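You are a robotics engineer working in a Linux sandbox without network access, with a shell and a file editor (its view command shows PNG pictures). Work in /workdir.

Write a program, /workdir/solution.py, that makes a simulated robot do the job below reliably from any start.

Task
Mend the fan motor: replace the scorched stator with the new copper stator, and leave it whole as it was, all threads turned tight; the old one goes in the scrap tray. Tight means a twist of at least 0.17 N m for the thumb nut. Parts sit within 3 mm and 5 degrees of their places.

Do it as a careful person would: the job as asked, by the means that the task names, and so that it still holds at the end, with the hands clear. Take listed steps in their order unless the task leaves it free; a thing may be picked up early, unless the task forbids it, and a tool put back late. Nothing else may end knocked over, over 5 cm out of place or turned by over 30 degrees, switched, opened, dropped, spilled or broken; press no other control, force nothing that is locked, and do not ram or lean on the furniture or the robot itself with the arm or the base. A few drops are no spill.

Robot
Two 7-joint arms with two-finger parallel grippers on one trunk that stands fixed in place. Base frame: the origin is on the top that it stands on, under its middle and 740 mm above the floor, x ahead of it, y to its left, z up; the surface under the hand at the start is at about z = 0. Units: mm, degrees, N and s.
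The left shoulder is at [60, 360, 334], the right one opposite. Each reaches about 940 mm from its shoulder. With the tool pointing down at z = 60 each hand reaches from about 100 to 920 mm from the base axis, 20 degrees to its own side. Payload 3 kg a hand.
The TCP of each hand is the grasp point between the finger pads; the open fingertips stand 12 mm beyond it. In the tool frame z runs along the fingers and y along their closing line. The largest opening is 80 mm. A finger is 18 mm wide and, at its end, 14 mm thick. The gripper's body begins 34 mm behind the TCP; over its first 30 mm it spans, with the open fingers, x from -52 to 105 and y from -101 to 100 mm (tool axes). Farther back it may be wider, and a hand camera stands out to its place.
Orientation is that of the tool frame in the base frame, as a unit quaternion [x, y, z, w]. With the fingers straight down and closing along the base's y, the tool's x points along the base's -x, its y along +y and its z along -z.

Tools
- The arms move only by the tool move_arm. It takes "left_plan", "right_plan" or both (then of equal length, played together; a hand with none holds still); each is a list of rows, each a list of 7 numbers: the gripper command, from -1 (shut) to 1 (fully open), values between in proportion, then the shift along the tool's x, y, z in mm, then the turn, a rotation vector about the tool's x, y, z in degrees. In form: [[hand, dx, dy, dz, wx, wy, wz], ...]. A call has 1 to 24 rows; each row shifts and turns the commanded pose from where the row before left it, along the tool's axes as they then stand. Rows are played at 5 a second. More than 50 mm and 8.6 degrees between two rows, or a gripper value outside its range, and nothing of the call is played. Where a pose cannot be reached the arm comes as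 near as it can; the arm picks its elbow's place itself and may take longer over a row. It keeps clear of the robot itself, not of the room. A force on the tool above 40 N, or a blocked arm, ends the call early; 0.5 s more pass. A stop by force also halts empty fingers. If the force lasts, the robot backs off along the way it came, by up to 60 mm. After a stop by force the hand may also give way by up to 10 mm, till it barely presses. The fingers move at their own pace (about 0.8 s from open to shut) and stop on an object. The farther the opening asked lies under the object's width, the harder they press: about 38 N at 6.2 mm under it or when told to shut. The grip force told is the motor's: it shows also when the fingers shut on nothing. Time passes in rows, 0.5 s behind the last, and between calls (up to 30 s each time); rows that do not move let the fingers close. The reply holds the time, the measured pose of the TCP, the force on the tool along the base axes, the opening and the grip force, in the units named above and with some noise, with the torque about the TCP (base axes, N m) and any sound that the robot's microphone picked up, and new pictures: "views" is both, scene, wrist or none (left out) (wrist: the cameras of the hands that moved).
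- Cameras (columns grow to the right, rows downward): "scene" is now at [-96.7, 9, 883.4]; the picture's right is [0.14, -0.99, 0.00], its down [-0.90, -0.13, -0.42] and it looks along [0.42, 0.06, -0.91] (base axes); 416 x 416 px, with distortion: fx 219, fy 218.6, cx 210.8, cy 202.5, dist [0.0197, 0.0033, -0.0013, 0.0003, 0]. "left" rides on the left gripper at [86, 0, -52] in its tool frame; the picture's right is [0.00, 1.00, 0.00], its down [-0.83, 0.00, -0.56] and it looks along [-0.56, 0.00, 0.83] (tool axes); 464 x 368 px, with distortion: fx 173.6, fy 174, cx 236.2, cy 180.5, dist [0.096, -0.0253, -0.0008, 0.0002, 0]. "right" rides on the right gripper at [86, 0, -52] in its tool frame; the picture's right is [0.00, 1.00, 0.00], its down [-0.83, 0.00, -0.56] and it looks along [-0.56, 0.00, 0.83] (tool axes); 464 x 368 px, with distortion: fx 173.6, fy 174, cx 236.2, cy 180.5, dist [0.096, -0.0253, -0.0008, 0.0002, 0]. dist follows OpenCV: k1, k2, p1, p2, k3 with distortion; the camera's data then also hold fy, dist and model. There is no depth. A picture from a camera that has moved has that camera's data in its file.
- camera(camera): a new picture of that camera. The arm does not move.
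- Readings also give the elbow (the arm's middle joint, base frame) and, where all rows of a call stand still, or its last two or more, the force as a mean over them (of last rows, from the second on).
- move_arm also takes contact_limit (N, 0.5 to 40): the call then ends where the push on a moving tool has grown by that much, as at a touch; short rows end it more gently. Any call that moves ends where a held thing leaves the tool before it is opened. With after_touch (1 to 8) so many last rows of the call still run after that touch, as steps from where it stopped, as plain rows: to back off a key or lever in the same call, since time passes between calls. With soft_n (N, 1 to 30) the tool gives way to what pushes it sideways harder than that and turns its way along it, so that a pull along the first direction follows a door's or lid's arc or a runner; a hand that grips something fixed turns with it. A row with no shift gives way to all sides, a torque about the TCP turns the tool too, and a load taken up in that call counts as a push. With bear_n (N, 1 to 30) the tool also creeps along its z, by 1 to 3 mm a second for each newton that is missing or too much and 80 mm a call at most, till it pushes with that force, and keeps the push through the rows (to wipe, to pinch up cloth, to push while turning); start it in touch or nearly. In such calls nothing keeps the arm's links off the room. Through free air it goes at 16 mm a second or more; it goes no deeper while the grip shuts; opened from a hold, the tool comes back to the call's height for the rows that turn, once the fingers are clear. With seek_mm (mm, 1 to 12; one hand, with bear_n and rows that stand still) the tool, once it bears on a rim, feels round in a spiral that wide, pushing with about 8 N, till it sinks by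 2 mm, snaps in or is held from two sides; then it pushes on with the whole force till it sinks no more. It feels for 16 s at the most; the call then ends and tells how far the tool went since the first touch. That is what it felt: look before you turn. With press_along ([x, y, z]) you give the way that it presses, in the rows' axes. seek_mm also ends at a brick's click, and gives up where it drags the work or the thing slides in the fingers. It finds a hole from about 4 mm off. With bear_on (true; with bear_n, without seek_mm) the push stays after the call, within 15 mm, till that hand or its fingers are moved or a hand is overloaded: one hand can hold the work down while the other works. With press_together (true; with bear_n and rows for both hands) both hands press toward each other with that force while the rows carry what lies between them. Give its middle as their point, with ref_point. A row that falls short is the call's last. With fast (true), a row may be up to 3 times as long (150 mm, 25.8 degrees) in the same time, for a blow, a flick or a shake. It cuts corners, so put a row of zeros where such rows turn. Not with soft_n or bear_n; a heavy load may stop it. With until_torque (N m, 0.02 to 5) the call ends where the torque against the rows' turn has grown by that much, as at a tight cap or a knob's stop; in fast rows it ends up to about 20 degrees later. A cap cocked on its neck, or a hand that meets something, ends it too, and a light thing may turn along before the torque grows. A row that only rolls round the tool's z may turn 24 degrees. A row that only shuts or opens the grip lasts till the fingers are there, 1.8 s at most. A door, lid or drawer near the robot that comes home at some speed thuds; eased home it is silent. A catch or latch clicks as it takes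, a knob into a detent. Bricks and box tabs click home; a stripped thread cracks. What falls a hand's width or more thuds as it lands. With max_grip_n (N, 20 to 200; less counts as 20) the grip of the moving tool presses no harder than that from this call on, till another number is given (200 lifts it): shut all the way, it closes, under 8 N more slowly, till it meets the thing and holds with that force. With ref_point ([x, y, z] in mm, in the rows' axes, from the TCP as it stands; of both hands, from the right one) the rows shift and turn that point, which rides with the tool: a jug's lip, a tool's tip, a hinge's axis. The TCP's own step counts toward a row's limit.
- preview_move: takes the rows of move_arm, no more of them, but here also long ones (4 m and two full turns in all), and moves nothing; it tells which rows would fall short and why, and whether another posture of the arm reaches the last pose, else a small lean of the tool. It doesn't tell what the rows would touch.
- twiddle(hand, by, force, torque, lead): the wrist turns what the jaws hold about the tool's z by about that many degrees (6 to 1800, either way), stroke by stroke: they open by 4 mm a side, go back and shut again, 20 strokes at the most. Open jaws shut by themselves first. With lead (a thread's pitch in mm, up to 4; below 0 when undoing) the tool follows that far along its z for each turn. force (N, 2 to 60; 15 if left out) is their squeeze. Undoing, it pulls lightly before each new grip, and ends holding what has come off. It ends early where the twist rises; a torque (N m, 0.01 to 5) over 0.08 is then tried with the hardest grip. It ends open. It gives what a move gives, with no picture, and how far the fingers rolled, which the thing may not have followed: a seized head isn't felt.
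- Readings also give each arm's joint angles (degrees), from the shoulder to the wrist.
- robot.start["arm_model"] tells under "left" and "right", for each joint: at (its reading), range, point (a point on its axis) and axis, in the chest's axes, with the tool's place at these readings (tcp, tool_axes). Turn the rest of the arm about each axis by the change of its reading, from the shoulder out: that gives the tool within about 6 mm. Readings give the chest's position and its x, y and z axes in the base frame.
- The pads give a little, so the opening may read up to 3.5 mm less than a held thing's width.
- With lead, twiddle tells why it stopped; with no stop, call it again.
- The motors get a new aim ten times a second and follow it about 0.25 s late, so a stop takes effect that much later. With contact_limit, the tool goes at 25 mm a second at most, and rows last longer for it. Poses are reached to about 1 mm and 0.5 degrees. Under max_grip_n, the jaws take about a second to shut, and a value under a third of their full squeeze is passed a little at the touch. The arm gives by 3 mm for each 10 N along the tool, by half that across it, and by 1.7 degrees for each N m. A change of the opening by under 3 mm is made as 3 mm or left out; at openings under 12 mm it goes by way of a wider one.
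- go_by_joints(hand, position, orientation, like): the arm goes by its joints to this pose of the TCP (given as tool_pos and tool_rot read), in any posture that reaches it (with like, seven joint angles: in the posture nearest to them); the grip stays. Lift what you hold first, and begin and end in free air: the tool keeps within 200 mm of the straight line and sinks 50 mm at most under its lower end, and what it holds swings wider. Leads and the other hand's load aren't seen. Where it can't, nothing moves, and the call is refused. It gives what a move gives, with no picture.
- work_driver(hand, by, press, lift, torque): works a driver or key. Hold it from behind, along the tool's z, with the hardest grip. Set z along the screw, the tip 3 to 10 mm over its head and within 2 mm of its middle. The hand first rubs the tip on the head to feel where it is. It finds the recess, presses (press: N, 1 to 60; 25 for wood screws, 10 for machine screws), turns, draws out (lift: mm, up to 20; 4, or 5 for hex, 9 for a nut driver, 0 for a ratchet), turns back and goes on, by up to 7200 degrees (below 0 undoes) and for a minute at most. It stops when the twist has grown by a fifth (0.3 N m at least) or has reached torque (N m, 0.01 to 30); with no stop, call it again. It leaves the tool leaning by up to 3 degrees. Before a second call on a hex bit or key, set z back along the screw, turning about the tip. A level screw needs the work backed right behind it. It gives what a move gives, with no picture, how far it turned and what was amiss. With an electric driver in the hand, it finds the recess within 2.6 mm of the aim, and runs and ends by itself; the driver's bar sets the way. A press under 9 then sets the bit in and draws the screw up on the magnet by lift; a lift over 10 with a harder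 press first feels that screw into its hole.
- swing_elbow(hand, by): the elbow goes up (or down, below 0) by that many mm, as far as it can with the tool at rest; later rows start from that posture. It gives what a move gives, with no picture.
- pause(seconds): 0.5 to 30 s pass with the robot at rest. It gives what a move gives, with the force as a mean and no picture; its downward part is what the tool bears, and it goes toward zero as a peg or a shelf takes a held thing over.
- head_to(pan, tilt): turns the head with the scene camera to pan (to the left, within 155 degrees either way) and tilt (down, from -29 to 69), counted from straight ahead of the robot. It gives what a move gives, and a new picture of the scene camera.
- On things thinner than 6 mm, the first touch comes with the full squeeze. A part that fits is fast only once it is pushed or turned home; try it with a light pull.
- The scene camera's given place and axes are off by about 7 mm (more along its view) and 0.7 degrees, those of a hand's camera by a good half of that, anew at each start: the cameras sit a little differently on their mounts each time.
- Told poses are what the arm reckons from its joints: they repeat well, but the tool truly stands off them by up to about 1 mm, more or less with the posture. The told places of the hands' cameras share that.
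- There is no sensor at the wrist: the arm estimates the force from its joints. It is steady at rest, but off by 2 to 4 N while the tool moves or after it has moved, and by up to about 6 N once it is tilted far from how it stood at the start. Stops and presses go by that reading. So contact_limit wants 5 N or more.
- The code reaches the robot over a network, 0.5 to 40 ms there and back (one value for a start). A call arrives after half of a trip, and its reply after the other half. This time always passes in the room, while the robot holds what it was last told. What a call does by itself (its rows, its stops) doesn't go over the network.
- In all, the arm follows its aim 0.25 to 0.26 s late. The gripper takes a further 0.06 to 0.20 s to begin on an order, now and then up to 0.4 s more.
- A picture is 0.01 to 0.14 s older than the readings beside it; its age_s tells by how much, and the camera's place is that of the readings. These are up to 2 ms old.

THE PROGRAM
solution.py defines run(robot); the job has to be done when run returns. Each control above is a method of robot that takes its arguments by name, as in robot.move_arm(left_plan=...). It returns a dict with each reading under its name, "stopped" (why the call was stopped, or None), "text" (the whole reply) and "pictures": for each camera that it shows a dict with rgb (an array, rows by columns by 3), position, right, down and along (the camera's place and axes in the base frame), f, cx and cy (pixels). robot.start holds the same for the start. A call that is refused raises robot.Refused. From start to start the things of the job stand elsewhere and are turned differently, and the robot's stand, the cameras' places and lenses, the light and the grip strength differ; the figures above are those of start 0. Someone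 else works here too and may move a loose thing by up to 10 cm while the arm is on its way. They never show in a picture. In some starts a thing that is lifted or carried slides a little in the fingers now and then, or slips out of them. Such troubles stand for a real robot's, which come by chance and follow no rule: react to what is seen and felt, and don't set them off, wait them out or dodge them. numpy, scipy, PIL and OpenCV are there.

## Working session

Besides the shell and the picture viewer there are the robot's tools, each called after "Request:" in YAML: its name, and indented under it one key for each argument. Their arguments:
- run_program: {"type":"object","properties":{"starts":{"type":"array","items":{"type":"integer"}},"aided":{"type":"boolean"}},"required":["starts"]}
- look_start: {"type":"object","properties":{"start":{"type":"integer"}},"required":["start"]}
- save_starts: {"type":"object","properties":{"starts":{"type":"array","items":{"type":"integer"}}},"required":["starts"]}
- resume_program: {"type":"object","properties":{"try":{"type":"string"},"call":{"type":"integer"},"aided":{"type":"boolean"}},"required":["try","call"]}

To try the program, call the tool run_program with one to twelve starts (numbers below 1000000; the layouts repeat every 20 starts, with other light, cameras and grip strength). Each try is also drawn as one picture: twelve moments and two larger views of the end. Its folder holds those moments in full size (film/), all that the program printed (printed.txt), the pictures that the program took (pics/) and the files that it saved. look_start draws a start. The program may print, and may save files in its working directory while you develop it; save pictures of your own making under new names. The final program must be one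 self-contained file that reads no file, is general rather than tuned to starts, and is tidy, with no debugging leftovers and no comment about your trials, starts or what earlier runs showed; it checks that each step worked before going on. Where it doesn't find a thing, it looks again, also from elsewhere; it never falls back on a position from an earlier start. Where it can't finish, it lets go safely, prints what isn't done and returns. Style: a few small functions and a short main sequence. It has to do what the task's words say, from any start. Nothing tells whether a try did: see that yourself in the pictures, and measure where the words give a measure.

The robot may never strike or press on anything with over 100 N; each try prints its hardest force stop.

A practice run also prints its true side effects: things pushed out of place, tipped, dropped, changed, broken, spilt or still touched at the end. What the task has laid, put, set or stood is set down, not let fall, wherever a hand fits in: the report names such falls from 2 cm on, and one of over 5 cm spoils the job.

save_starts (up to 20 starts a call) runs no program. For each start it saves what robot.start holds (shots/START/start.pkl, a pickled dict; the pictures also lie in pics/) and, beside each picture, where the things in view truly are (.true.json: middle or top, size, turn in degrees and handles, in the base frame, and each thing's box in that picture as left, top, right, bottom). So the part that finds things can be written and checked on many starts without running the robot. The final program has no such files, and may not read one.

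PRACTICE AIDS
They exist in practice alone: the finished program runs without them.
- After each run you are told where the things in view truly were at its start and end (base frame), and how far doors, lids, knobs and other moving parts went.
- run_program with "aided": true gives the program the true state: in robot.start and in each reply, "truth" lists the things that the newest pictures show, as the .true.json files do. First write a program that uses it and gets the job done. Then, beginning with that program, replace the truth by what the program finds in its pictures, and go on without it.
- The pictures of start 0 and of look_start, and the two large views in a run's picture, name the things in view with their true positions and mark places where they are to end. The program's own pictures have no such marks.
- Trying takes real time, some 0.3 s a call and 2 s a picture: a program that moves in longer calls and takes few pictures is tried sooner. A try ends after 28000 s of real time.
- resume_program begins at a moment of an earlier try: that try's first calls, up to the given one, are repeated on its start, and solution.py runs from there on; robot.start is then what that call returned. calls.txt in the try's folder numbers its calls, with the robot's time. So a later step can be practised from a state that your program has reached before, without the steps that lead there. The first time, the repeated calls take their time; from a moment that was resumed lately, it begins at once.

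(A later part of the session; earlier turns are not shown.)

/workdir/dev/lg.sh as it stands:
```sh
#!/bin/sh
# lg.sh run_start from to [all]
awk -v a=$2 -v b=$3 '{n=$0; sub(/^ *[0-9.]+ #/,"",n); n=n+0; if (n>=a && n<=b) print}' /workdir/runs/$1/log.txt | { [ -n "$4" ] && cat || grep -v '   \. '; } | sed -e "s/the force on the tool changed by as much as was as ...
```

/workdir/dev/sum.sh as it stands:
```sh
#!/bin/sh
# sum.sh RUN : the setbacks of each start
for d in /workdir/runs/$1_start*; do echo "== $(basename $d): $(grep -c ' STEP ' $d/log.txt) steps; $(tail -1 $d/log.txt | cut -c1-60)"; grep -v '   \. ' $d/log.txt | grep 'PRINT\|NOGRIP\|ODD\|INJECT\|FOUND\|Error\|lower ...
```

```bash
cd /workdir && N=30 dev/sum.sh 041 | grep -A30 'start66\|start72' | head -70; grep ' STEP ' runs/041_start66/log.txt | tail -12 | cut -c1-150
```

```text
== 041_start66: 10 steps;  627.1 #413 END cpu 29
 590 #374 ! the right hand was stopped: stopped in row 7 (right hand): the force on the tool passed its limit at 40 N (the readings are from after the
 595.5 #380 ! the right hand was stopped: stopped in row 9 (right hand): the force on the tool passed its limit at 64 N (the readings are from after t
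 597.4 #383 ! the right hand was stopped: stopped in row 2 (right hand): the force on the tool passed its limit at 40 N (the readings are from after t
 600.8 #386 ! the right hand was stopped: stopped in row 7 (right hand): the force on the tool passed its limit at 44 N (the readings are from after t
 603 #389 ! the right hand was stopped: stopped in row 3 (right hand): the force on the tool passed its limit at 44 N (the readings are from after the
 605.2 #392 ! the right hand was stopped: stopped in row 3 (right hand): the force on the tool passed its limit at 44 N (the readings are from after t
 607 #395 ! the right hand was stopped: stopped in row 2 (right hand): the force on the tool passed its limit at 40 N (the readings are from after the
 608.9 #398 ! the right hand was stopped: stopped in row 2 (right hand): the force on the tool passed its limit at 40 N (the readings are from after t
 610.9 #401 ! the right hand was stopped: stopped in row 3 (right hand): the force on the tool passed its limit at 49 N (the readings are from after t
 612.7 #404 PRINT Giving up: the right hand was stopped: stopped in row 2 (right hand): the force on the tool passed its limit at 40 N (the readings a
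== 041_start68: 12 steps;  831.4 #511 END cpu 24
== 041_start69: 12 steps; 1817.2 #868 END cpu 509
 303.8 #175 ! the thumb nut slipped out of the fingers.
 342.5 #192 FOUND thumb nut None [-34 5 97] tilt 3 fit 0.88 err [-1.6 1.4 -4.9] yaw 0 tilt 180
 382.9 #199 ODD thumb nut 23 [328 17 109 102 2 2] o 21.3 rest 0
 388 #205 ! the thumb nut slipped out of the fingers.
 418.4 #219 FOUND thumb nut None [-33 5 97] tilt 5 fit 0.93 err [-1.4 0.2 -4.9] yaw 0 tilt 180
 458.7 #226 ODD thumb nut 23 [328 21 109 108 1 0] o 21.7 rest 0
 497.3 #248 FOUND thumb nut None [276 101 6] tilt 180 fit 0.88 err [-0.8 1.1 -0.2] yaw 0 tilt 180
 537.4 #256 ! the fingers did not close on the thumb nut.
 621.2 #282 FOUND thumb nut None [200 156 6] tilt 180 fit 0.87 err [-1.6 1.5 -0.2] yaw 0 tilt 180
 621.2 #282 NOGRIP thumb nut
 662 #289 ODD thumb nut 23 [493 -205 16 75 -20 0] o 22.8 rest 0
 706.4 #313 FOUND thumb nut None [275 101 6] tilt 180 fit 0.88 err [-1.5 0.7 -0.4] yaw 0 tilt 180
 749.4 #321 ODD thumb nut 23 [449 -273 15 40 -20 -0] o 23.1 rest 111
 791.9 #346 FOUND thumb nut None [283 98 11] tilt 90 fit 0.69 err [-0.6 1.2 -0. ] yaw 0 tilt 90
 838.6 #354 ODD thumb nut 23 [441 -272 17 -76 -15 0] o 21.3 rest 18
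 880.1 #379 FOUND thumb nut None [277 103 6] tilt 0 fit 0.92 err [-1.4 1.1 -1. ] yaw 0 tilt 0
1075.1 #480 ! the scorched stator slipped out of the fingers.
1114.3 #497 FOUND scorched stator None [14 -106 29] tilt 47 fit 0.74 err [-2.3 0.5 -1.4] yaw -6.5 tilt 134
--
== 041_start72: 12 steps; 1007.5 #615 END cpu 103
 100.9 #42 ODD new stator 56 [141 224 34 126 0 0] o 55.8 rest 0
 139.3 #65 FOUND new stator None [3 -166 19] tilt 0 fit 0.72 err [-1.3 -0.2 -0.8] yaw -0.2 tilt 0
 787.4 #495 ! the right hand was stopped: stopped in row 8 (right hand): the force on the tool passed its limit at 40 N (the readings are from after t
 795.5 #504 ! the right hand was stopped: stopped in row 3 (right hand): the force on the tool passed its limit at 40 N (the readings are from after t
 798.6 #507 ! the right hand was stopped: stopped in row 5 (right hand): the force on the tool passed its limit at 40 N (the readings are from after t
 802.3 #510 ! the right hand was stopped: stopped in row 7 (right hand): the force on the tool passed its limit at 40 N (the readings are from after t
 806.4 #514 ! the thumb nut slipped out of the fingers.
 862.5 #536 FOUND thumb nut motor [48 0 108] tilt 0 fit 0.83 err [-1.7 0.5 0.7] yaw 0 tilt 0
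  12.3 #6 STEP take_off ['thumb nut'] cpu 2
 206.0 #117 STEP take_off ['thumb nut'] cpu 14
 334.8 #198 STEP stow ['bracket'] cpu 15
 367.1 #221 STEP fit ['rotor', 'rotor block', 2.0, 0] cpu 16
 400.6 #244 STEP scrap ['scorched stator'] cpu 17
 433.0 #267 STEP fit ['new stator', 'motor', 27.0, 180] cpu 18
 469.9 #292 STEP fit ['rotor', 'motor', 18.0, 0] cpu 19
 508.4 #319 STEP fit_collar [] cpu 20
 508.4 #319 STEP fit ['bracket', 'motor', 58.8, 180] cpu 20
 559.5 #352 STEP screw_on ['thumb nut'] cpu 25
```

```bash
cd /workdir && dev/lg.sh 041_start66 352 384 all
```

```text
 559.5 #352 r move 1 pic [319.5 122.3 139.0 121.3 0.1 -0.1] o 51.8 F [-0.9 -0.1 0.2] Tz -0.24 q [71 17 -9 127 4 35 -62] 
 559.5 #352 spot motor True [0.63] [320.1 122.3 0.2 -58.8] err [ 0.1 -0.7 0.2] yaw 0.2 tilt 0
 559.5 #352 STEP screw_on ['thumb nut'] cpu 25
 560.8 #354 r move 1 [319.5 122.3 138.9 121.3 0.1 -0.1] o 44.8 F [-0.9 -0.2 0.1] Tz -0.24 q [71 17 -9 127 4 35 -62] 
 561.6 #355 r move 1 [319.5 122.0 150.4 121.3 0.1 -0.1] o 44.8 F [-0.4 -1.0 -0.2] Tz -0.1 q [71 15 -9 127 4 36 -62] 
 565.3 #356 r move 16 [216.0 7.5 66.4 105.0 0.1 0.2] o 44.8 F [-0.3 -0.2 -0.7] Tz -0.05 q [76 11 -8 155 7 13 -43] 
 566.0 #357 r move 1 pic [216.0 7.5 66.4 105.0 0.1 0.2] o 44.8 F [-0.2 0.0 -0.6] Tz -0.03 q [77 11 -8 155 7 13 -43] 
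 566.0 #357 spot thumb nut True [0.88] [ 215.9 6.7 0.3 -165. ] err [-0.1 -1.3 0.3] yaw 0.0 tilt 0
 566.8 #358 r move 1 [215.4 7.0 51.6 105.0 0.1 0.2] o 44.8 F [-0.6 -0.2 0.2] Tz 0.07 q [75 14 -6 154 8 11 -44] 
 569.1 #359 r move 9 cl [215.5 7.5 16.5 105.0 0.1 0.2] o 44.8 F [0.2 0.8 0.4] Tz 0.07 q [72 21 -3 152 11 6 -46] 
 569.8 #360 r move 1 pic [215.4 7.4 16.3 105.0 0.1 0.2] o 44.8 F [0.1 0.7 0.4] Tz 0.13 q [72 21 -2 152 11 6 -46] 
 569.8 #360 spot thumb nut True [0.84] [ 215.9 6.8 0.4 -165. ] err [-0.1 -1.2 0.4] yaw 0.0 tilt 0
 570.6 #361 r move 1 [215.5 7.5 16.4 105.0 -0.2 -0.3] o 44.8 F [0.2 0.4 0.5] Tz 0.11 q [72 21 -3 153 11 5 -46] 
 571.7 #362 r move 1 grip [215.5 7.5 16.2 105.0 -0.2 -0.3] o 21.6 F [0.1 0.5 0.3] Tz 0.09 q [72 21 -3 153 11 5 -46] 
 572.4 #363 r move 1 pic [215.5 7.5 16.2 105.0 -0.2 -0.3] o 21.6 F [0.1 0.4 0.4] Tz 0.1 q [72 21 -3 153 11 5 -46] 
 572.4 #363 inhand thumb nut fit 0.88 seen [ -0.6 0.1 -15.7 -0. -0.7 0. ] kept [ -0.9 0. -15.7 0. 0. 0. ] err [-0.2 -1.3 0.4] yaw 0.0 tilt 0
 573.4 #364 r move 2 [215.7 6.8 26.9 105.0 -0.2 -0.3] o 21.6 F [-0.2 -0.9 -1.2] Tz -0.15 q [73 19 -4 153 10 6 -45] 
 573.4 #364 range [ -7. 228.]
 574.4 #366 r move 1 [215.8 6.6 37.3 105.0 -0.2 -0.3] o 21.6 F [-0.1 -0.3 -0.7] Tz 0.06 q [74 17 -5 154 9 8 -44] 
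 579.7 #367 r move 24 [331.2 159.3 147.2 -6.9 0.0 0.1] o 21.6 F [-0.8 -1.4 -0.5] Tz -0.24 q [97 26 -36 118 22 41 54] 
 580.4 #368 r move 1 pic [331.1 159.2 147.2 -6.9 0.0 0.1] o 21.6 F [-0.8 -1.4 -0.6] Tz -0.23 q [97 25 -36 118 22 41 54] 
 580.4 #368 spot motor True [0.61] [320.1 121.8 0.7 -59.1] err [ 0.1 -1.2 0.7] yaw -0.1 tilt 0
 581.3 #369 r move 1 pic [331.1 159.2 147.2 -6.9 0.0 0.1] o 21.6 F [-0.9 -1.4 -0.6] Tz -0.24 q [97 25 -36 118 22 41 54] 
 581.3 #369 inhand thumb nut fit 0.77 seen [ -1.5 -0.4 -15.1 -0. 2.4 -0. ] kept [ -0.9 0. -15.7 0. 0. 0. ] err [-0.8 -0.7 0.5] yaw 0.0 tilt 0
 582.9 #370 r move 5 [296.9 162.4 132.2 -6.9 0.0 0.1] o 21.6 F [0.1 -1.3 -0.4] Tz -0.01 q [99 25 -34 121 22 39 56] 
 585.5 #371 r move 10 cl [295.3 163.4 116.4 -6.9 0.0 0.1] o 21.6 F [-1.9 0.2 -0.4] Tz 0.19 q [98 27 -32 121 24 37 56] ["stopped in row 10: TOUCH
 586.6 #372 r move 3 cl [295.3 163.4 116.4 -7.0 0.1 0.1] o 21.6 F [-2.2 0.3 -0.4] Tz 0.05 q [98 27 -32 121 24 37 56] ["stopped in row 3: TOUCH
 586.6 #372 lower True [-1. 0.6 -0.9 -0. 0.1 0.1]
 588.9 #373 r move 10 {'bear_n': 4} [295.0 163.1 114.3 112.9 0.0 0.3] o 23.0 F [0.0 1.8 0.5] Tz -0.15 q [73 23 -7 122 5 34 -50] ['stopped in row 7: the force on the tool passed its limit at 
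 590.0 #374 r move 3 {'contact_limit': 30} [294.3 162.9 114.1 63.3 0.4 0.1] o 23.0 F [-1.3 -2.6 -4.6] Tz 0.15 q [80 24 -14 122 10 35 -4] 
 590.0 #374 PRINT Trying again: the right hand was stopped: stopped in row 7: the force on the tool passed its limit at 40 N (the readings are from after the stop)
 591.0 #376 r move 1 [295.6 160.5 124.4 63.3 0.2 0.3] o 23.3 F [1.7 -2.9 -17.9] Tz -0.29 q [80 22 -14 122 10 36 -4] 
 591.9 #378 r move 1 [294.9 161.6 132.1 63.5 0.2 0.3] o 23.5 F [0.3 -2.0 -18.8] Tz -0.15 q [80 21 -14 122 9 37 -4] 
 594.0 #379 r move 23 [226.9 130.6 123.5 54.2 -2.6 0.1] o 21.4 F [-3.6 0.8 -8.4] Tz -0.11 q [89 15 -17 135 8 27 11] ['stopped in row 9: the force on the tool passed its limit at 64 N (the re
 595.5 #380 r move 1 {'contact_limit': 30} [249.1 136.3 123.0 58.2 -0.2 0.3] o 21.3 F [-11.6 2.8 0.3] Tz -0.07 q [85 17 -15 131 9 32 4] 
 595.5 #380 PRINT Trying again: the right hand was stopped: stopped in row 9: the force on the tool passed its limit at 64 N (the readings are from after the stop)
 596.6 #382 r move 12 [246.6 135.0 120.3 58.3 -0.4 -0.1] o 21.3 F [-0.1 -1.7 -12.7] Tz 0.0 q [85 17 -15 131 8 31 5] ['stopped in row 2: the force on the tool passed its limit at 40 N (the re
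 597.4 #383 r move 1 {'contact_limit': 30} [248.3 134.8 121.9 58.4 0.1 0.8] o 21.3 F [-5.3 -1.9 -8.3] Tz -0.11 q [84 17 -15 131 10 31 3] 
 597.4 #383 PRINT Trying again: the right hand was stopped: stopped in row 2: the force on the tool passed its limit at 40 N (the readings are from after the stop)
```

```bash
cd /workdir && dev/lg.sh 041_start72 478 500 all
```

```text
 762.6 #478 r move 1 [420.6 191.6 51.6 135.1 -0.2 0.2] o 45.4 F [0.0 -0.9 0.4] Tz -0.08 q [48 42 9 100 -9 37 -72] 
 765.0 #479 r move 9 cl [420.0 191.7 16.2 135.1 -0.2 -0.3] o 45.4 F [0.1 -0.4 1.1] Tz 0.0 q [48 46 8 99 -10 34 -71] 
 765.7 #480 r move 1 pic [420.1 191.5 16.3 135.1 -0.2 -0.3] o 45.4 F [0.1 -0.4 1.0] Tz 0.0 q [48 46 8 99 -10 34 -71] 
 765.7 #480 spot thumb nut True [0.91] [420.2 191.1 0.4 135. ] err [-0.8 -0.9 0.4] yaw 0.0 tilt 0
 766.4 #481 r move 1 [420.1 191.5 16.3 135.1 -0.2 -0.3] o 45.4 F [0.1 -0.4 0.9] Tz 0.0 q [48 46 8 99 -10 34 -71] 
 768.0 #482 r move 1 grip [420.2 191.5 16.1 135.2 0.3 0.2] o 21.6 F [-1.3 -0.6 0.3] Tz -0.16 q [49 46 8 98 -11 35 -71] 
 768.7 #483 r move 1 pic [420.2 191.5 16.1 135.2 0.3 0.2] o 21.6 F [-1.3 -0.6 0.3] Tz -0.16 q [49 46 8 98 -11 35 -71] 
 768.7 #483 inhand thumb nut fit 0.88 seen [ 0.1 0.3 -15.5 -0. -0.9 0. ] kept [ -0.2 0. -15.7 0. 0. 0. ] err [ 0.3 -0.7 0.4] yaw 0.0 tilt 0
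 769.8 #484 r move 2 [420.4 190.9 26.5 135.1 0.3 0.2] o 21.6 F [-0.2 -0.4 -0.7] Tz -0.18 q [48 45 8 99 -10 36 -71] 
 769.8 #484 range [-24. 211.]
 770.8 #486 r move 1 [420.1 190.7 36.4 135.1 0.3 0.2] o 21.6 F [-0.3 -0.2 -0.7] Tz 0.01 q [48 44 8 100 -10 36 -71] 
 776.1 #487 r move 24 [396.0 -23.9 120.7 -17.5 0.2 -0.0] o 21.6 F [0.9 0.1 0.2] Tz 0.07 q [70 11 -24 142 10 28 55] 
 777.2 #488 r move 2 [393.0 -35.7 131.4 -24.3 0.1 0.3] o 21.6 F [-0.1 -0.3 0.3] Tz -0.06 q [71 8 -25 144 7 28 62] 
 778.0 #489 r move 1 pic [392.9 -35.6 131.4 -24.3 0.1 0.3] o 21.6 F [-0.1 -0.3 0.2] Tz -0.03 q [71 8 -25 144 7 28 62] 
 778.0 #489 spot motor True [0.69] [355.5 27. -0.3 -81.5] err [-0.5 0. -0.3] yaw -0.5 tilt 0
 778.9 #490 r move 1 pic [392.9 -35.6 131.4 -24.3 0.1 0.3] o 21.6 F [-0.1 -0.3 0.2] Tz -0.04 q [71 8 -25 144 7 28 62] 
 778.9 #490 inhand thumb nut fit 0.80 seen [ -0.3 -0.4 -15. -0. 0.4 -0. ] kept [ -0.2 0. -15.7 0. 0. 0. ] err [-2.3 1.5 -0.3] yaw 0.0 tilt 0
 780.2 #491 r move 4 [363.0 -20.6 130.5 -23.8 0.0 0.2] o 21.6 F [-0.6 -1.2 0.0] Tz 0.02 q [73 6 -24 146 6 27 67] 
 782.6 #492 r move 10 cl [362.3 -19.4 116.3 -23.8 0.0 0.2] o 21.6 F [-0.8 0.2 0.9] Tz 0.21 q [72 9 -23 146 8 25 66] ["stopped in row 9: TOUCH
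 783.7 #493 r move 3 cl [362.3 -19.4 116.3 -24.0 0.1 0.1] o 21.6 F [-1.3 -0.1 0.2] Tz -0.1 q [72 9 -23 146 8 25 66] ["stopped in row 3: TOUCH
 783.7 #493 lower True [-0.5 1.2 0.1 0. 0.1 0.1]
 786.5 #494 r move 10 {'bear_n': 4} [362.5 -20.8 114.6 138.1 0.6 0.4] o 23.0 F [0.4 -1.6 -0.3] Tz -0.25 q [49 8 0 146 -1 25 -88] ['stopped in row 8: the force on the tool passed its limit at
 787.4 #495 r move 2 {'contact_limit': 30} [362.6 -20.8 114.5 93.2 0.2 0.0] o 23.0 F [1.6 -6.3 -4.0] Tz -0.11 q [52 8 -4 146 1 25 -45] 
 787.4 #495 PRINT Trying again: the right hand was stopped: stopped in row 8: the force on the tool passed its limit at 40 N (the readings are from after the stop)
 788.3 #497 r move 1 [361.4 -18.9 124.2 93.5 0.2 -0.2] o 23.0 F [-0.4 2.5 -16.2] Tz -0.01 q [52 7 -4 146 0 26 -45] 
 789.2 #499 r move 1 [361.7 -19.2 131.0 93.6 0.2 -0.3] o 23.0 F [-0.4 1.7 -16.9] Tz -0.12 q [52 6 -4 146 0 27 -45] 
 791.0 #500 r move 16 [414.0 -55.7 116.4 116.7 -0.7 -0.2] o 21.6 F [-0.5 0.8 -12.5] Tz 0.03 q [45 9 -4 144 3 25 -78] ['stopped in row 7: the force on the tool passed its limit at 40 N (the r
```

```bash
cd /workdir && for d in runs/039_start* runs/040_start* runs/041_start*; do grep -A3 ' lower True' $d/log.txt | grep -B1 -A2 "bear_n': 4}" | grep -v '^--' | sed -e "s/the force on the tool changed by as much as was asked; the commanded.*/TOUCH/" -e 's/  */ /g' -e 's/, / /g' -e 's/ q \[[^]]*\]//' | awk -v d=$(basename $d) '{ if ($0 ~ /lower True/) printf "\n%s ", d; else {sub(/^.*move /,""); gsub(/\{.bear_n.: 4\}/,"b"); gsub(/\{.contact_limit.: 7.0\}/,"cl"); printf "| %s ", substr($0,1,95)} }' ; done | sed -e 's/\[[-0-9.]* [-0-9.]* \([0-9.]*\) \([-0-9.]*\) [-0-9.]* [-0-9.]*\]/z\1/g' | cut -c1-230 | head -70
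```

```text
039_start34 | 10 b z115.0 o 22.7 F [-1.3 2.0 2.5] Tz -0.13  | 10 b z114.7 o 22.7 F [-1.8 1.7 5.5] Tz -0.03  | 1 z114.5 o 33.7 F [-0.1 0.6 0.4] Tz 0.0  
039_start34 | 10 b z115.0 o 22.9 F [1.4 0.1 3.9] Tz 0.0  | 10 b z114.4 o 22.9 F [-0.2 0.0 4.8] Tz -0.07  | 1 z114.2 o 33.9 F [-0.5 0.2 1.0] Tz -0.04  
039_start38 | 10 b z115.0 o 23.0 F [1.8 1.7 1.5] Tz -0.08  | 10 b z114.5 o 23.0 F [-2.5 -1.1 3.0] Tz -0.12  | 1 z114.4 o 33.8 F [1.9 -0.4 -0.8] Tz -0.11  
039_start38 | 10 b z116.2 o 23.0 F [3.6 -7.9 4.0] Tz 0.0  | 10 b z115.5 o 23.0 F [1.7 -9.7 5.2] Tz 0.0  | 1 z115.5 o 33.8 F [0.1 -0.6 0.7] Tz -0.01  
039_start39 | 10 b z118.6 o 21.4 F [0.7 -1.9 -1.3] Tz 0.08  | 10 b z116.0 o 21.4 F [-6.2 -7.6 4.0] Tz -0.13  | 1 z116.0 o 33.6 F [0.0 -3.3 -0.1] Tz -0.14  
039_start39 | 10 b z115.8 o 22.1 F [-0.7 -3.6 5.8] Tz 0.05  | 10 b z114.9 o 21.6 F [-2.7 -4.9 4.0] Tz 0.11  | 1 z114.8 o 33.6 F [-1.3 -1.8 -0.1] Tz 0.11  
039_start52 | 10 b z116.0 o 23.0 F [2.7 3.2 4.8] Tz 0.08  | 10 b z115.6 o 22.7 F [0.7 2.5 2.9] Tz 0.05  | 1 z115.5 o 33.8 F [1.0 -0.3 -0.3] Tz 0.11  
039_start52 | 10 b z114.8 o 22.7 F [0.5 1.3 4.0] Tz -0.06  | 10 b z114.3 o 22.4 F [0.6 -0.8 7.7] Tz 0.22  | 1 z114.2 o 34.6 F [-1.0 0.1 -0.6] Tz 0.21  
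039_start59 | 10 b z116.9 o 22.6 F [-0.6 -1.5 2.7] Tz -0.22  | 10 b z116.1 o 21.5 F [-2.5 -4.5 2.9] Tz -0.23  | 1 z116.0 o 33.7 F [-1.0 -0.1 -1.2] Tz -0.21  
039_start59 | 10 b z116.6 o 21.5 F [5.3 -0.7 2.1] Tz -0.27  | 10 b z116.0 o 21.5 F [0.6 -5.7 6.3] Tz -0.22  | 1 z116.0 o 33.7 F [-0.5 -0.3 0.3] Tz -0.2  
039_start79 | 10 b z116.3 o 21.6 F [-2.4 2.6 5.7] Tz -0.02  | 10 b z116.1 o 21.6 F [-6.7 2.1 3.2] Tz 0.09  | 1 z116.1 o 33.5 F [0.4 0.7 0.4] Tz 0.11  
039_start79 | 10 b z115.0 o 22.1 F [2.6 -0.5 2.0] Tz 0.0  | 10 b z114.4 o 21.6 F [11.0 -0.7 4.4] Tz 0.05  | 1 z114.3 o 33.5 F [0.7 0.6 0.1] Tz 0.08  
039_start99 | 10 b z115.1 o 23.1 F [0.1 4.5 1.0] Tz -0.03  | 10 b z114.4 o 22.8 F [-11.3 -1.9 2.4] Tz -0.03  | 1 z114.3 o 34.0 F [-1.1 -2.3 0.1] Tz -0.01  
039_start99 | 10 b z115.6 o 23.1 F [0.4 4.2 0.6] Tz -0.01  | 10 b z115.0 o 23.1 F [-4.5 2.2 0.1] Tz 0.03  | 1 z114.8 o 34.0 F [0.6 0.1 -1.0] Tz 0.03  
040_start34 | 10 b z116.7 o 21.6 F [-1.8 2.0 4.0] Tz -0.14  | 10 b z115.9 o 21.6 F [-3.4 2.9 3.0] Tz -0.1  | 4 cl z115.9 o 21.6 F [-1.1 1.3 1.0] Tz -0.06 ["stopped in row 4 (right 
040_start34 | 10 b z115.2 o 21.6 F [0.1 -0.4 4.2] Tz -0.11  | 10 b z114.5 o 21.6 F [-0.8 -2.5 1.5] Tz -0.01  | 4 cl z114.5 o 21.6 F [0.1 -1.1 -0.6] Tz -0.01 ["stopped in row 4 (right 
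040_start39 | 10 b z114.6 o 22.3 F [-4.1 -0.4 2.5] Tz 0.01  | 10 b z114.0 o 21.6 F [-11.7 -2.1 2.1] Tz 0.07  | 4 cl z114.0 o 21.6 F [-2.8 1.0 0.2] Tz 0.1 ["stopped in row 4 (right 
040_start39 | 10 b z116.4 o 21.6 F [-7.0 -9.6 4.5] Tz 0.09  | 10 b z115.6 o 21.4 F [0.7 -7.5 3.0] Tz 0.09  | 4 cl z115.6 o 21.4 F [0.7 -4.6 0.1] Tz 0.11 ["stopped in row 4 (rig 
040_start41 | 10 b z114.5 o 22.9 F [-2.6 2.8 2.5] Tz -0.26  | 10 b z113.9 o 22.9 F [-4.7 0.8 4.3] Tz 0.02  | 4 cl z113.9 o 22.9 F [-4.5 0.8 1.6] Tz -0.12 ["stopped in row 4 (ri 
040_start41 | 10 b z114.8 o 22.3 F [-3.1 -1.0 4.8] Tz -0.37  | 10 b z114.1 o 21.5 F [-7.2 -2.9 5.9] Tz -0.13  | 4 cl z114.1 o 21.5 F [-4.9 0.5 0.8] Tz -0.14 ["stopped in row 4 (r 
040_start44 | 10 b z115.0 o 22.9 F [3.2 4.1 2.5] Tz -0.32  | 10 b z114.5 o 22.9 F [1.5 1.7 6.6] Tz 0.06  | 4 cl z114.5 o 22.9 F [1.6 2.9 1.0] Tz 0.08 ["stopped in row 3 (righ 
040_start44 | 10 b z114.9 o 22.2 F [1.8 -1.7 2.4] Tz -0.07  | 10 b z114.4 o 21.4 F [-0.5 -2.9 4.1] Tz 0.06  | 4 cl z114.4 o 21.4 F [0.9 -1.1 -0.4] Tz 0.1 ["stopped in row 4 (right 
040_start45 | 10 b z114.2 o 21.6 F [-2.6 1.7 3.5] Tz 0.02  | 10 b z113.4 o 21.4 F [-8.8 -2.2 6.8] Tz 0.06  | 4 cl z113.4 o 21.4 F [-7.1 1.0 1.6] Tz 0.07 ["stopped in row 4 (right  
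040_start45 | 10 b z114.5 o 22.1 F [-3.3 -0.2 3.4] Tz -0.45  | 10 b z113.7 o 21.6 F [-3.6 -0.8 2.9] Tz -0.03  | 4 cl z113.7 o 21.6 F [-4.5 -2.0 2.0] Tz -0.01 ["stopped in row 4 (right 
040_start47 | 10 b z114.8 o 22.4 F [-0.4 -0.3 4.8] Tz -0.16  | 10 b z114.3 o 21.6 F [-4.4 -1.7 1.4] Tz -0.04  | 4 cl z114.3 o 21.6 F [-1.3 -0.4 -2.0] Tz 0.01 ["stopped in row 4 (rig 
040_start47 | 10 b z114.9 o 21.6 F [1.4 -1.2 4.4] Tz 0.05  | 10 b z114.0 o 21.6 F [-9.2 -6.7 2.5] Tz -0.05  | 4 cl z114.0 o 21.6 F [-4.1 -5.0 1.0] Tz -0.03 ["stopped in row 2 (righ 
040_start57 | 10 b z115.2 o 22.4 F [-1.1 2.4 3.2] Tz -0.21  | 10 b z114.3 o 21.6 F [9.8 0.0 1.9] Tz -0.03  | 4 cl z114.3 o 21.6 F [1.2 0.6 0.2] Tz 0.05 ["stopped in row 3 (right  
040_start57 | 10 b z115.6 o 21.6 F [-0.4 1.4 1.2] Tz -0.4  | 10 b z114.8 o 21.6 F [-4.6 -1.7 4.5] Tz -0.04  | 4 cl z114.8 o 21.6 F [-0.5 -1.0 1.6] Tz 0.01 ["stopped in row 4 (rig 
040_start59 | 10 b z116.2 o 22.9 F [-1.7 -0.4 5.0] Tz -0.26  | 10 b z114.8 o 21.5 F [-6.5 -2.8 1.9] Tz -0.12  | 4 cl z114.8 o 21.5 F [-3.3 -2.5 0.3] Tz -0.1 ["stopped in row 4 (righ 
040_start59 | 10 b z114.8 o 22.9 F [-1.5 -0.3 1.4] Tz -0.35  | 10 b z114.0 o 22.9 F [-4.2 -2.9 5.4] Tz -0.08  | 4 cl z114.1 o 22.9 F [-1.4 0.6 1.2] Tz -0.09 ["stopped in row 4 (righ 
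040_start99 | 10 b z115.0 o 22.4 F [-2.7 3.4 0.7] Tz -0.04  | 10 b z114.1 o 21.8 F [-10.9 2.2 1.2] Tz 0.06  | 4 cl z114.1 o 21.8 F [-0.7 0.6 0.7] Tz 0.08 ["stopped in row 2 (right 
040_start99 | 10 b z118.6 o 22.8 F [-3.9 0.8 3.0] Tz -0.07  | 10 b z116.0 o 21.8 F [-8.0 -1.6 2.7] Tz 0.03  | 4 cl z116.0 o 21.8 F [-4.4 -0.4 1.9] Tz 0.04 ["stopped in row 4 (ri 
041_start42 | 10 b z117.1 o 23.0 F [-2.3 -3.0 2.5] Tz 0.04  | 10 b z116.3 o 23.0 F [-4.7 -1.8 2.0] Tz 0.18  | 4 cl z116.3 o 23.0 F [-5.1 -2.7 1.8] Tz 0.17 ["stopped in row 4 (righ 
041_start42 | 10 b z122.1 o 22.0 F [0.6 1.3 3.9] Tz 0.21  | 10 b z121.4 o 21.2 F [-3.5 -0.6 2.3] Tz 0.18  | 4 cl z121.4 o 21.2 F [0.2 -0.4 1.7] Tz 0.17 ["stopped in row 4 (ri 
041_start60 | 10 b z115.4 o 22.1 F [-1.5 -3.5 4.5] Tz -0.15  | 10 b z114.8 o 21.6 F [0.6 -0.8 5.3] Tz 0.3  | 4 cl z114.8 o 21.6 F [1.7 3.4 -0.3] Tz 0.31 ["stopped in row 4 (right 
041_start60 | 10 b z115.5 o 21.6 F [1.9 -3.0 3.3] Tz -0.06  | 10 b z114.7 o 21.6 F [-2.6 -3.0 2.0] Tz 0.22  | 4 cl z114.7 o 21.6 F [-0.5 -1.2 0.9] Tz 0.23 ["stopped in row 4 (rig 
041_start61 | 10 b z114.8 o 22.4 F [-1.3 2.9 2.9] Tz -0.11  | 10 b z114.0 o 22.1 F [-1.6 -0.3 6.3] Tz 0.01  | 4 cl z114.0 o 22.1 F [-0.1 0.9 -0.3] Tz -0.01 ["stopped in row 4 (r 
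041_start61 | 10 b z116.6 o 22.4 F [-0.8 0.6 3.0] Tz -0.05  | 10 b z115.6 o 21.6 F [-1.8 -1.4 0.5] Tz -0.08  | 4 cl z115.6 o 21.6 F [-0.7 -0.4 -1.3] Tz -0.05 ["stopped in row 4  
041_start62 | 10 b z114.3 o 22.1 F [1.5 -1.3 1.8] Tz -0.05  | 10 b z113.5 o 21.6 F [-3.3 -4.1 4.2] Tz -0.06  | 4 cl z113.5 o 21.6 F [-3.5 -4.5 0.3] Tz -0.07 ["stopped in row 4 (r 
041_start62 | 10 b z114.2 o 22.2 F [0.1 -4.7 1.0] Tz -0.62  | 10 b z113.6 o 21.6 F [9.1 -5.2 2.3] Tz -0.12  | 4 cl z113.6 o 21.6 F [0.7 -0.4 0.3] Tz -0.15 ["stopped in row 2 (r 
041_start63 | 10 b z114.7 o 22.3 F [2.1 -2.3 1.4] Tz -0.31  | 10 b z114.2 o 21.5 F [4.8 -1.2 3.7] Tz 0.02  | 4 cl z114.2 o 21.5 F [6.3 1.0 -1.0] Tz -0.03 ["stopped in row 4 (rig 
041_start63 | 10 b z114.8 o 22.3 F [2.4 -6.8 4.8] Tz -0.05  | 10 b z113.9 o 21.8 F [3.7 -4.6 1.1] Tz 0.13  | 4 cl z113.9 o 21.5 F [4.2 -3.6 -0.6] Tz 0.13 ["stopped in row 4 (ri 
041_start64 | 10 b z115.5 o 22.1 F [0.1 -5.8 0.9] Tz -0.41  | 10 b z114.6 o 21.4 F [-0.3 -2.1 3.4] Tz 0.07  | 4 cl z114.6 o 21.4 F [-0.3 -1.3 0.1] Tz 0.1 ["stopped in row 4 (righ 
041_start64 | 10 b z115.2 o 22.1 F [-0.4 -5.9 -0.2] Tz -0.2  | 10 b z114.5 o 21.4 F [2.5 -5.7 5.6] Tz 0.01  | 4 cl z114.5 o 21.4 F [1.7 -1.9 -0.7] Tz 0.02 ["stopped in row 4 (rig 
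041_start66 | 10 b z114.3 o 23.0 F [0.0 1.8 0.5] Tz -0.15 ['stopped in row 7 (righ | 3 {'contact_limit': 30} z114.1 o 23.0 F [-1.3 -2.6 -4.6] Tz 0.15  |  590.0 #374 PRINT Trying again: the right hand was stopped: stopped in row 7 
041_start68 | 10 b z114.9 o 22.3 F [1.5 -0.5 4.0] Tz -0.25  | 10 b z114.2 o 21.4 F [4.5 3.5 3.7] Tz -0.04  | 4 cl z114.2 o 21.4 F [2.9 4.1 -0.7] Tz 0.02 ["stopped in row 4 (right 
041_start68 | 10 b z114.8 o 22.1 F [0.9 -1.9 4.5] Tz -0.23  | 10 b z114.3 o 21.4 F [-4.8 -2.9 4.3] Tz -0.05  | 4 cl z114.3 o 21.4 F [-0.9 -2.9 1.4] Tz -0.08 ["stopped in row 3 (righ 
041_start69 | 10 b z114.9 o 23.1 F [0.4 -0.1 4.9] Tz -0.35  | 10 b z114.3 o 23.1 F [3.5 -1.0 4.9] Tz 0.04  | 4 cl z114.2 o 23.1 F [1.7 0.9 -0.1] Tz 0.02 ["stopped in row 4 (rig 
041_start69 | 10 b z116.8 o 21.7 F [2.1 -1.0 2.7] Tz -0.05  | 10 b z116.1 o 21.7 F [-2.5 -0.3 2.1] Tz -0.01  | 4 cl z116.1 o 21.7 F [0.9 2.0 -1.1] Tz 0.01 ["stopped in row 3 (rig 
041_start70 | 10 b z114.6 o 21.9 F [0.1 1.6 4.9] Tz -0.62  | 10 b z113.7 o 21.4 F [-0.2 2.4 6.5] Tz -0.19  | 4 cl z113.7 o 21.4 F [0.0 1.0 1.2] Tz -0.18 ["stopped in row 3 (right 
041_start70 | 10 b z114.5 o 21.6 F [1.2 -2.4 4.4] Tz -0.01  | 10 b z113.9 o 21.4 F [0.7 -0.7 4.6] Tz 0.03  | 4 cl z113.9 o 21.4 F [1.5 0.5 0.4] Tz 0.03 ["stopped in row 4 (right h 
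041_start71 | 10 b z114.4 o 22.8 F [1.2 -4.9 1.7] Tz 0.08  | 10 b z113.7 o 22.8 F [2.7 -2.4 5.6] Tz 0.27  | 4 cl z113.7 o 22.8 F [-0.2 0.0 -1.3] Tz 0.28 ["stopped in row 4 (righ 
041_start71 | 10 b z114.5 o 22.8 F [3.8 -6.8 1.3] Tz 0.07  | 10 b z113.7 o 22.4 F [4.4 -8.3 1.6] Tz 0.11  | 4 cl z113.7 o 22.4 F [-2.1 -2.0 -2.2] Tz 0.11 ["stopped in row 3 (ri 
041_start72 | 10 b z114.4 o 22.3 F [0.0 2.6 5.3] Tz -0.24  | 10 b z113.9 o 21.6 F [-2.1 0.0 4.3] Tz -0.12  | 4 cl z113.9 o 21.6 F [-1.3 1.5 1.2] Tz -0.15 ["stopped in row 4 (rig 
041_start72 | 10 b z114.6 o 23.0 F [0.4 -1.6 -0.3] Tz -0.25 ['stopped in row 8 (ri | 2 {'contact_limit': 30} z114.5 o 23.0 F [1.6 -6.3 -4.0] Tz -0.11  |  787.4 #495 PRINT Trying again: the right hand was stopped: stopped in row 8 
```

```bash
cd /workdir && grep -n -A22 'def start_thread' src_v037/e_job.py; cat dev/debug.py | head -150
```

```text
437:def start_thread(bench, nut):
438-    taken = [other.local[0, 3] for other in bench.nuts if other.host is bench.motor]
439-    hand, tip = bench.hand, frame(next(x for x in STUDS if x not in taken), 0, NUT_FREE)
440-    fetch(bench, hand, nut)
441-    low, high = stroke_range(bench, hand, bench.motor.pose @ tip)
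442-    stance = line_up(bench, hand, nut, bench.motor, [tip @ frame(yaw=high - as_stance(bench.motor.pose)[3])])[1]
443-    if not lower(hand, stance, False):
444-        lift_out(bench, hand)
445-        raise Setback("the thumb nut does not sit on its stud")
446-    nut.rest_on(bench.motor, tip)
447-    turn_nut(hand, nut, low, bear_n=4)
448-    hand.grip(NUT_CLEAR)
449-    hand.go(raised(hand.aim, 30), step=15.0)
450-
451-
452-def tighten(bench, nut):
453-    """Turns a nut down till it has resisted hard in several strokes in a row; tells whether it has."""
454-    hand, turned, signs = bench.hand, 0.0, 0
455-    low, high = reach_nut(bench, nut, 1)
456-    while turned < MOST_TURNING and signs < 3:
457-        went = stroke(hand, nut, high, high - 18 if signs else low)
458-        turned, loaded = turned + max(went, 25), hand.torque
459-        hand.grip(NUT_CLEAR)


# ======== development logging ========
import time as _time, traceback as _tb, functools as _ft
np.set_printoptions(suppress=True, precision=2, linewidth=200)
_L = open('log.txt', 'w'); _S = dict(t=0, truth={}, n=0, bench=None, cpu=_time.process_time())
def _log(*a):
    print('%6.1f #%d' % (_S['t'], _S['n']), *a, file=_L, flush=True)
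_NAMES = {'collar': 'thrust collar', 'motor': 'motor base', 'new stator': 'copper stator', 'bracket': 'bearing bracket'}
_HALF = {'collar': 5, 'motor': 52, 'new stator': 20, 'scorched stator': 20, 'rotor': 53, 'bracket': 24.3, 'thumb nut': 7, 'rotor block': 10, 'scrap tray': 11, 'leaflet': 0}
def _err(thing, pose=None):
    pose = thing.pose if pose is None else pose
    c = apply(pose, np.array([0, 0, _HALF[thing.name]]))
    ts = [t for t in _S['truth'] if t['name'] == _NAMES.get(thing.name, thing.name) and 'centre' in t]
    if not ts: return '-'
    t = min(ts, key=lambda t: norm(c - t['centre']))
    return 'err %s yaw %.1f tilt %s' % (np.round(c - t['centre'], 1), wrap(as_stance(pose)[3] - t['yaw'], thing.kind.period) if thing.kind.period else 0, t['tilt'])
class _Spy:
    def __init__(s, robot): s._r = robot; s.start = robot.start; s.Refused = robot.Refused
    def __getattr__(s, name):
        def call(**kw):
            _S['n'] += 1
            rep = getattr(s._r, name)(**kw); _S['t'] = rep.get('time_s', _S['t'])
            if rep.get('pictures') and 'truth' in rep: _S['truth'] = rep['truth']
            extra = [l[:150] for l in rep['text'].split('\n') if not l.startswith(('left_', 'right_', 'chest', 'head pan', 'time_s', 'left joints', 'right joints', 'stops so far', 'picture', 'scene', 'left:', 'right:'))]
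            side = 'left' if 'left_plan' in kw or kw.get('hand') == 'left' else 'right'
            if name == 'preview_move' and 'fall short' in rep['text']:
                _log('   . preview', rep['text'][rep['text'].index('fall short') + 12:][:230])
            if name not in ('camera', 'head_to', 'preview_move'):
                opts = {k: v for k, v in kw.items() if not k.endswith('_plan') and k not in ('position', 'orientation', 'like')}
                st = as_stance(rigid(rep[side + '_tool_pos'], Rotation.from_quat(rep[side + '_tool_rot']).as_matrix()) @ TURN_OVER)
                _log('   .', side[0], name[:4], len(kw.get(side + '_plan', [])), opts or '', st.round(1).tolist(), 'o', rep[side + '_opening'], 'F', rep[side + '_contact_force'], 'Tz', rep[side + '_wrist_torque'][2], 'q', [int(q) for q in rep[side + '_joint angles']], extra or '')
            return rep
        return call
def _wrap(name, after=None, before=None):
    f = globals()[name]
    @_ft.wraps(f)
    def g(*a, **k):
        if before: before(*a, **k)
        r = f(*a, **k)
        if after: after(r, *a, **k)
        return r
    globals()[name] = g
_fits = []
_wrap('refine', lambda r, *a, **k: _fits.append(r[1]))
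_wrap('spot', lambda r, view, thing, *a: _log('spot', thing.name, r, np.round(_fits, 2), as_stance(thing.pose)[:4].round(1), _err(thing)), lambda *a: _fits.clear())
_wrap('pick_out', lambda r, view, thing, *a: _log('pick_out', thing.name, r, np.round(_fits, 2), as_stance(thing.pose).round(1), _err(thing)), lambda *a: _fits.clear())
_wrap('seen_in_hand', lambda r, view, hand, part, *a: _log('inhand', part.name, 'fit %.2f' % r[1], 'seen', as_stance(r[0]).round(1), 'kept', as_stance(part.local).round(1), _err(part)))
_wrap('calibrate', lambda r, bench, hand: _log('mount', hand.side, as_step(hand.mount).round(2)))
_wrap('survey', lambda r, bench: _log('survey', bench.hand.side, [(t.name, as_stance(t.pose)[[0, 1, 3]].round().tolist()) for t in bench.standing()]))
_wrap('stroke_range', lambda r, *a: _log('range', np.round(r)))
_wrap('lower', lambda r, hand, stance, seek: _log('lower', r, (hand.stance - stance).round(1)))
_wrap('persist', before=lambda step, *a: _log('STEP', step.__name__, [getattr(x, 'name', x) for x in a[1:]], 'cpu %.0f' % (_time.process_time() - _S['cpu'])))
def _lost(bench, part):
    _log('LOST', part.name, 'at', (inv(bench.motor.pose) @ part.pose)[:3, 3].round().tolist())
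def _found(r, bench, part):
    _log('FOUND', part.name, getattr(part.host, 'name', None), apply(inv(bench.motor.pose), part.middle).round().tolist(), 'tilt %.0f' % tilt_of(part.pose), 'fit %.2f' % _S.get('fit', 0), _err(part))
_wrap('find', before=_lost, after=_found)
def _located(r, views, part, heights, near, spread, seats):
    _S['fit'] = r[2]; pose = r[0].pose @ r[1] if r[0] else r[1]
    _log('locate', part.name, len(views), spread, getattr(r[0], 'name', None), as_stance(pose).round(1).tolist(), 'fit %.2f' % r[2], _err(part, pose))
_wrap('locate', after=_located)
_wrap('shut_on', lambda r, hand, part, grip, *a: grip is not part.kind.grip and _log('ODD', part.name, grip.width, hand.stance.round().tolist(), 'o', hand.opening, 'rest %.0f' % tilt_of(best_rest(part, inv(grip.pose), grip.width))))
import pickle as _pk
_vi = View.__init__
def _view_init(s, picture, *a): _vi(s, picture, *a); s.picture = picture
View.__init__ = _view_init
_bi = Bench.__init__
def _bench_init(s, robot): _bi(s, robot); _S['bench'] = s
Bench.__init__ = _bench_init
def _state():
    b = _S['bench']; every = b.things + b.hands
    return dict(things=[(t.name, every.index(t.host) if t.host else None, t.local, t.lost) for t in b.things], clutter=b.clutter, pan=b.pan, truth=_S['truth'],
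                hands=[(h.side, h.aim, h.pose, h.opening, h.jaws, h.mount, h.barred, h.hold and tuple(h.hold)) for h in b.hands])
def _dump(name, **more): _pk.dump(dict(_state(), **more), open('%s_%04d.pkl' % (name, _S['n']), 'wb'))
_hv = Hand.view
def _hand_view(s):
    v = _hv(s); v.hand = (s.pose, s.opening); return v
Hand.view = _hand_view
_wrap('locate', before=lambda views, part, heights, near, spread, seats: _dump('loc%d' % spread, part=_S['bench'].things.index(part), near=near, spread=spread, views=[({k: v.picture[k] for k in v.picture}, v.mount, v.hand) for v in views]))
_wrap('best_grip', lambda r, bench, hand, part: r or (_log('NOGRIP', part.name), _dump('nogrip', part=bench.things.index(part))))
_print = print
def print(*a, **k):
    _print(*a, **k)
    if 'file' not in k:
        _log('PRINT', *a); _dump('setback')
        if 'I do not find' in a[0] and 'SALT' in globals(): raise RuntimeError('stopping early')
_run = run
def run(robot):
    try: _run(_Spy(robot))
    except Exception:
        _log(_tb.format_exc()); raise
    _log('END cpu %.0f' % (_time.process_time() - _S['cpu']))
```

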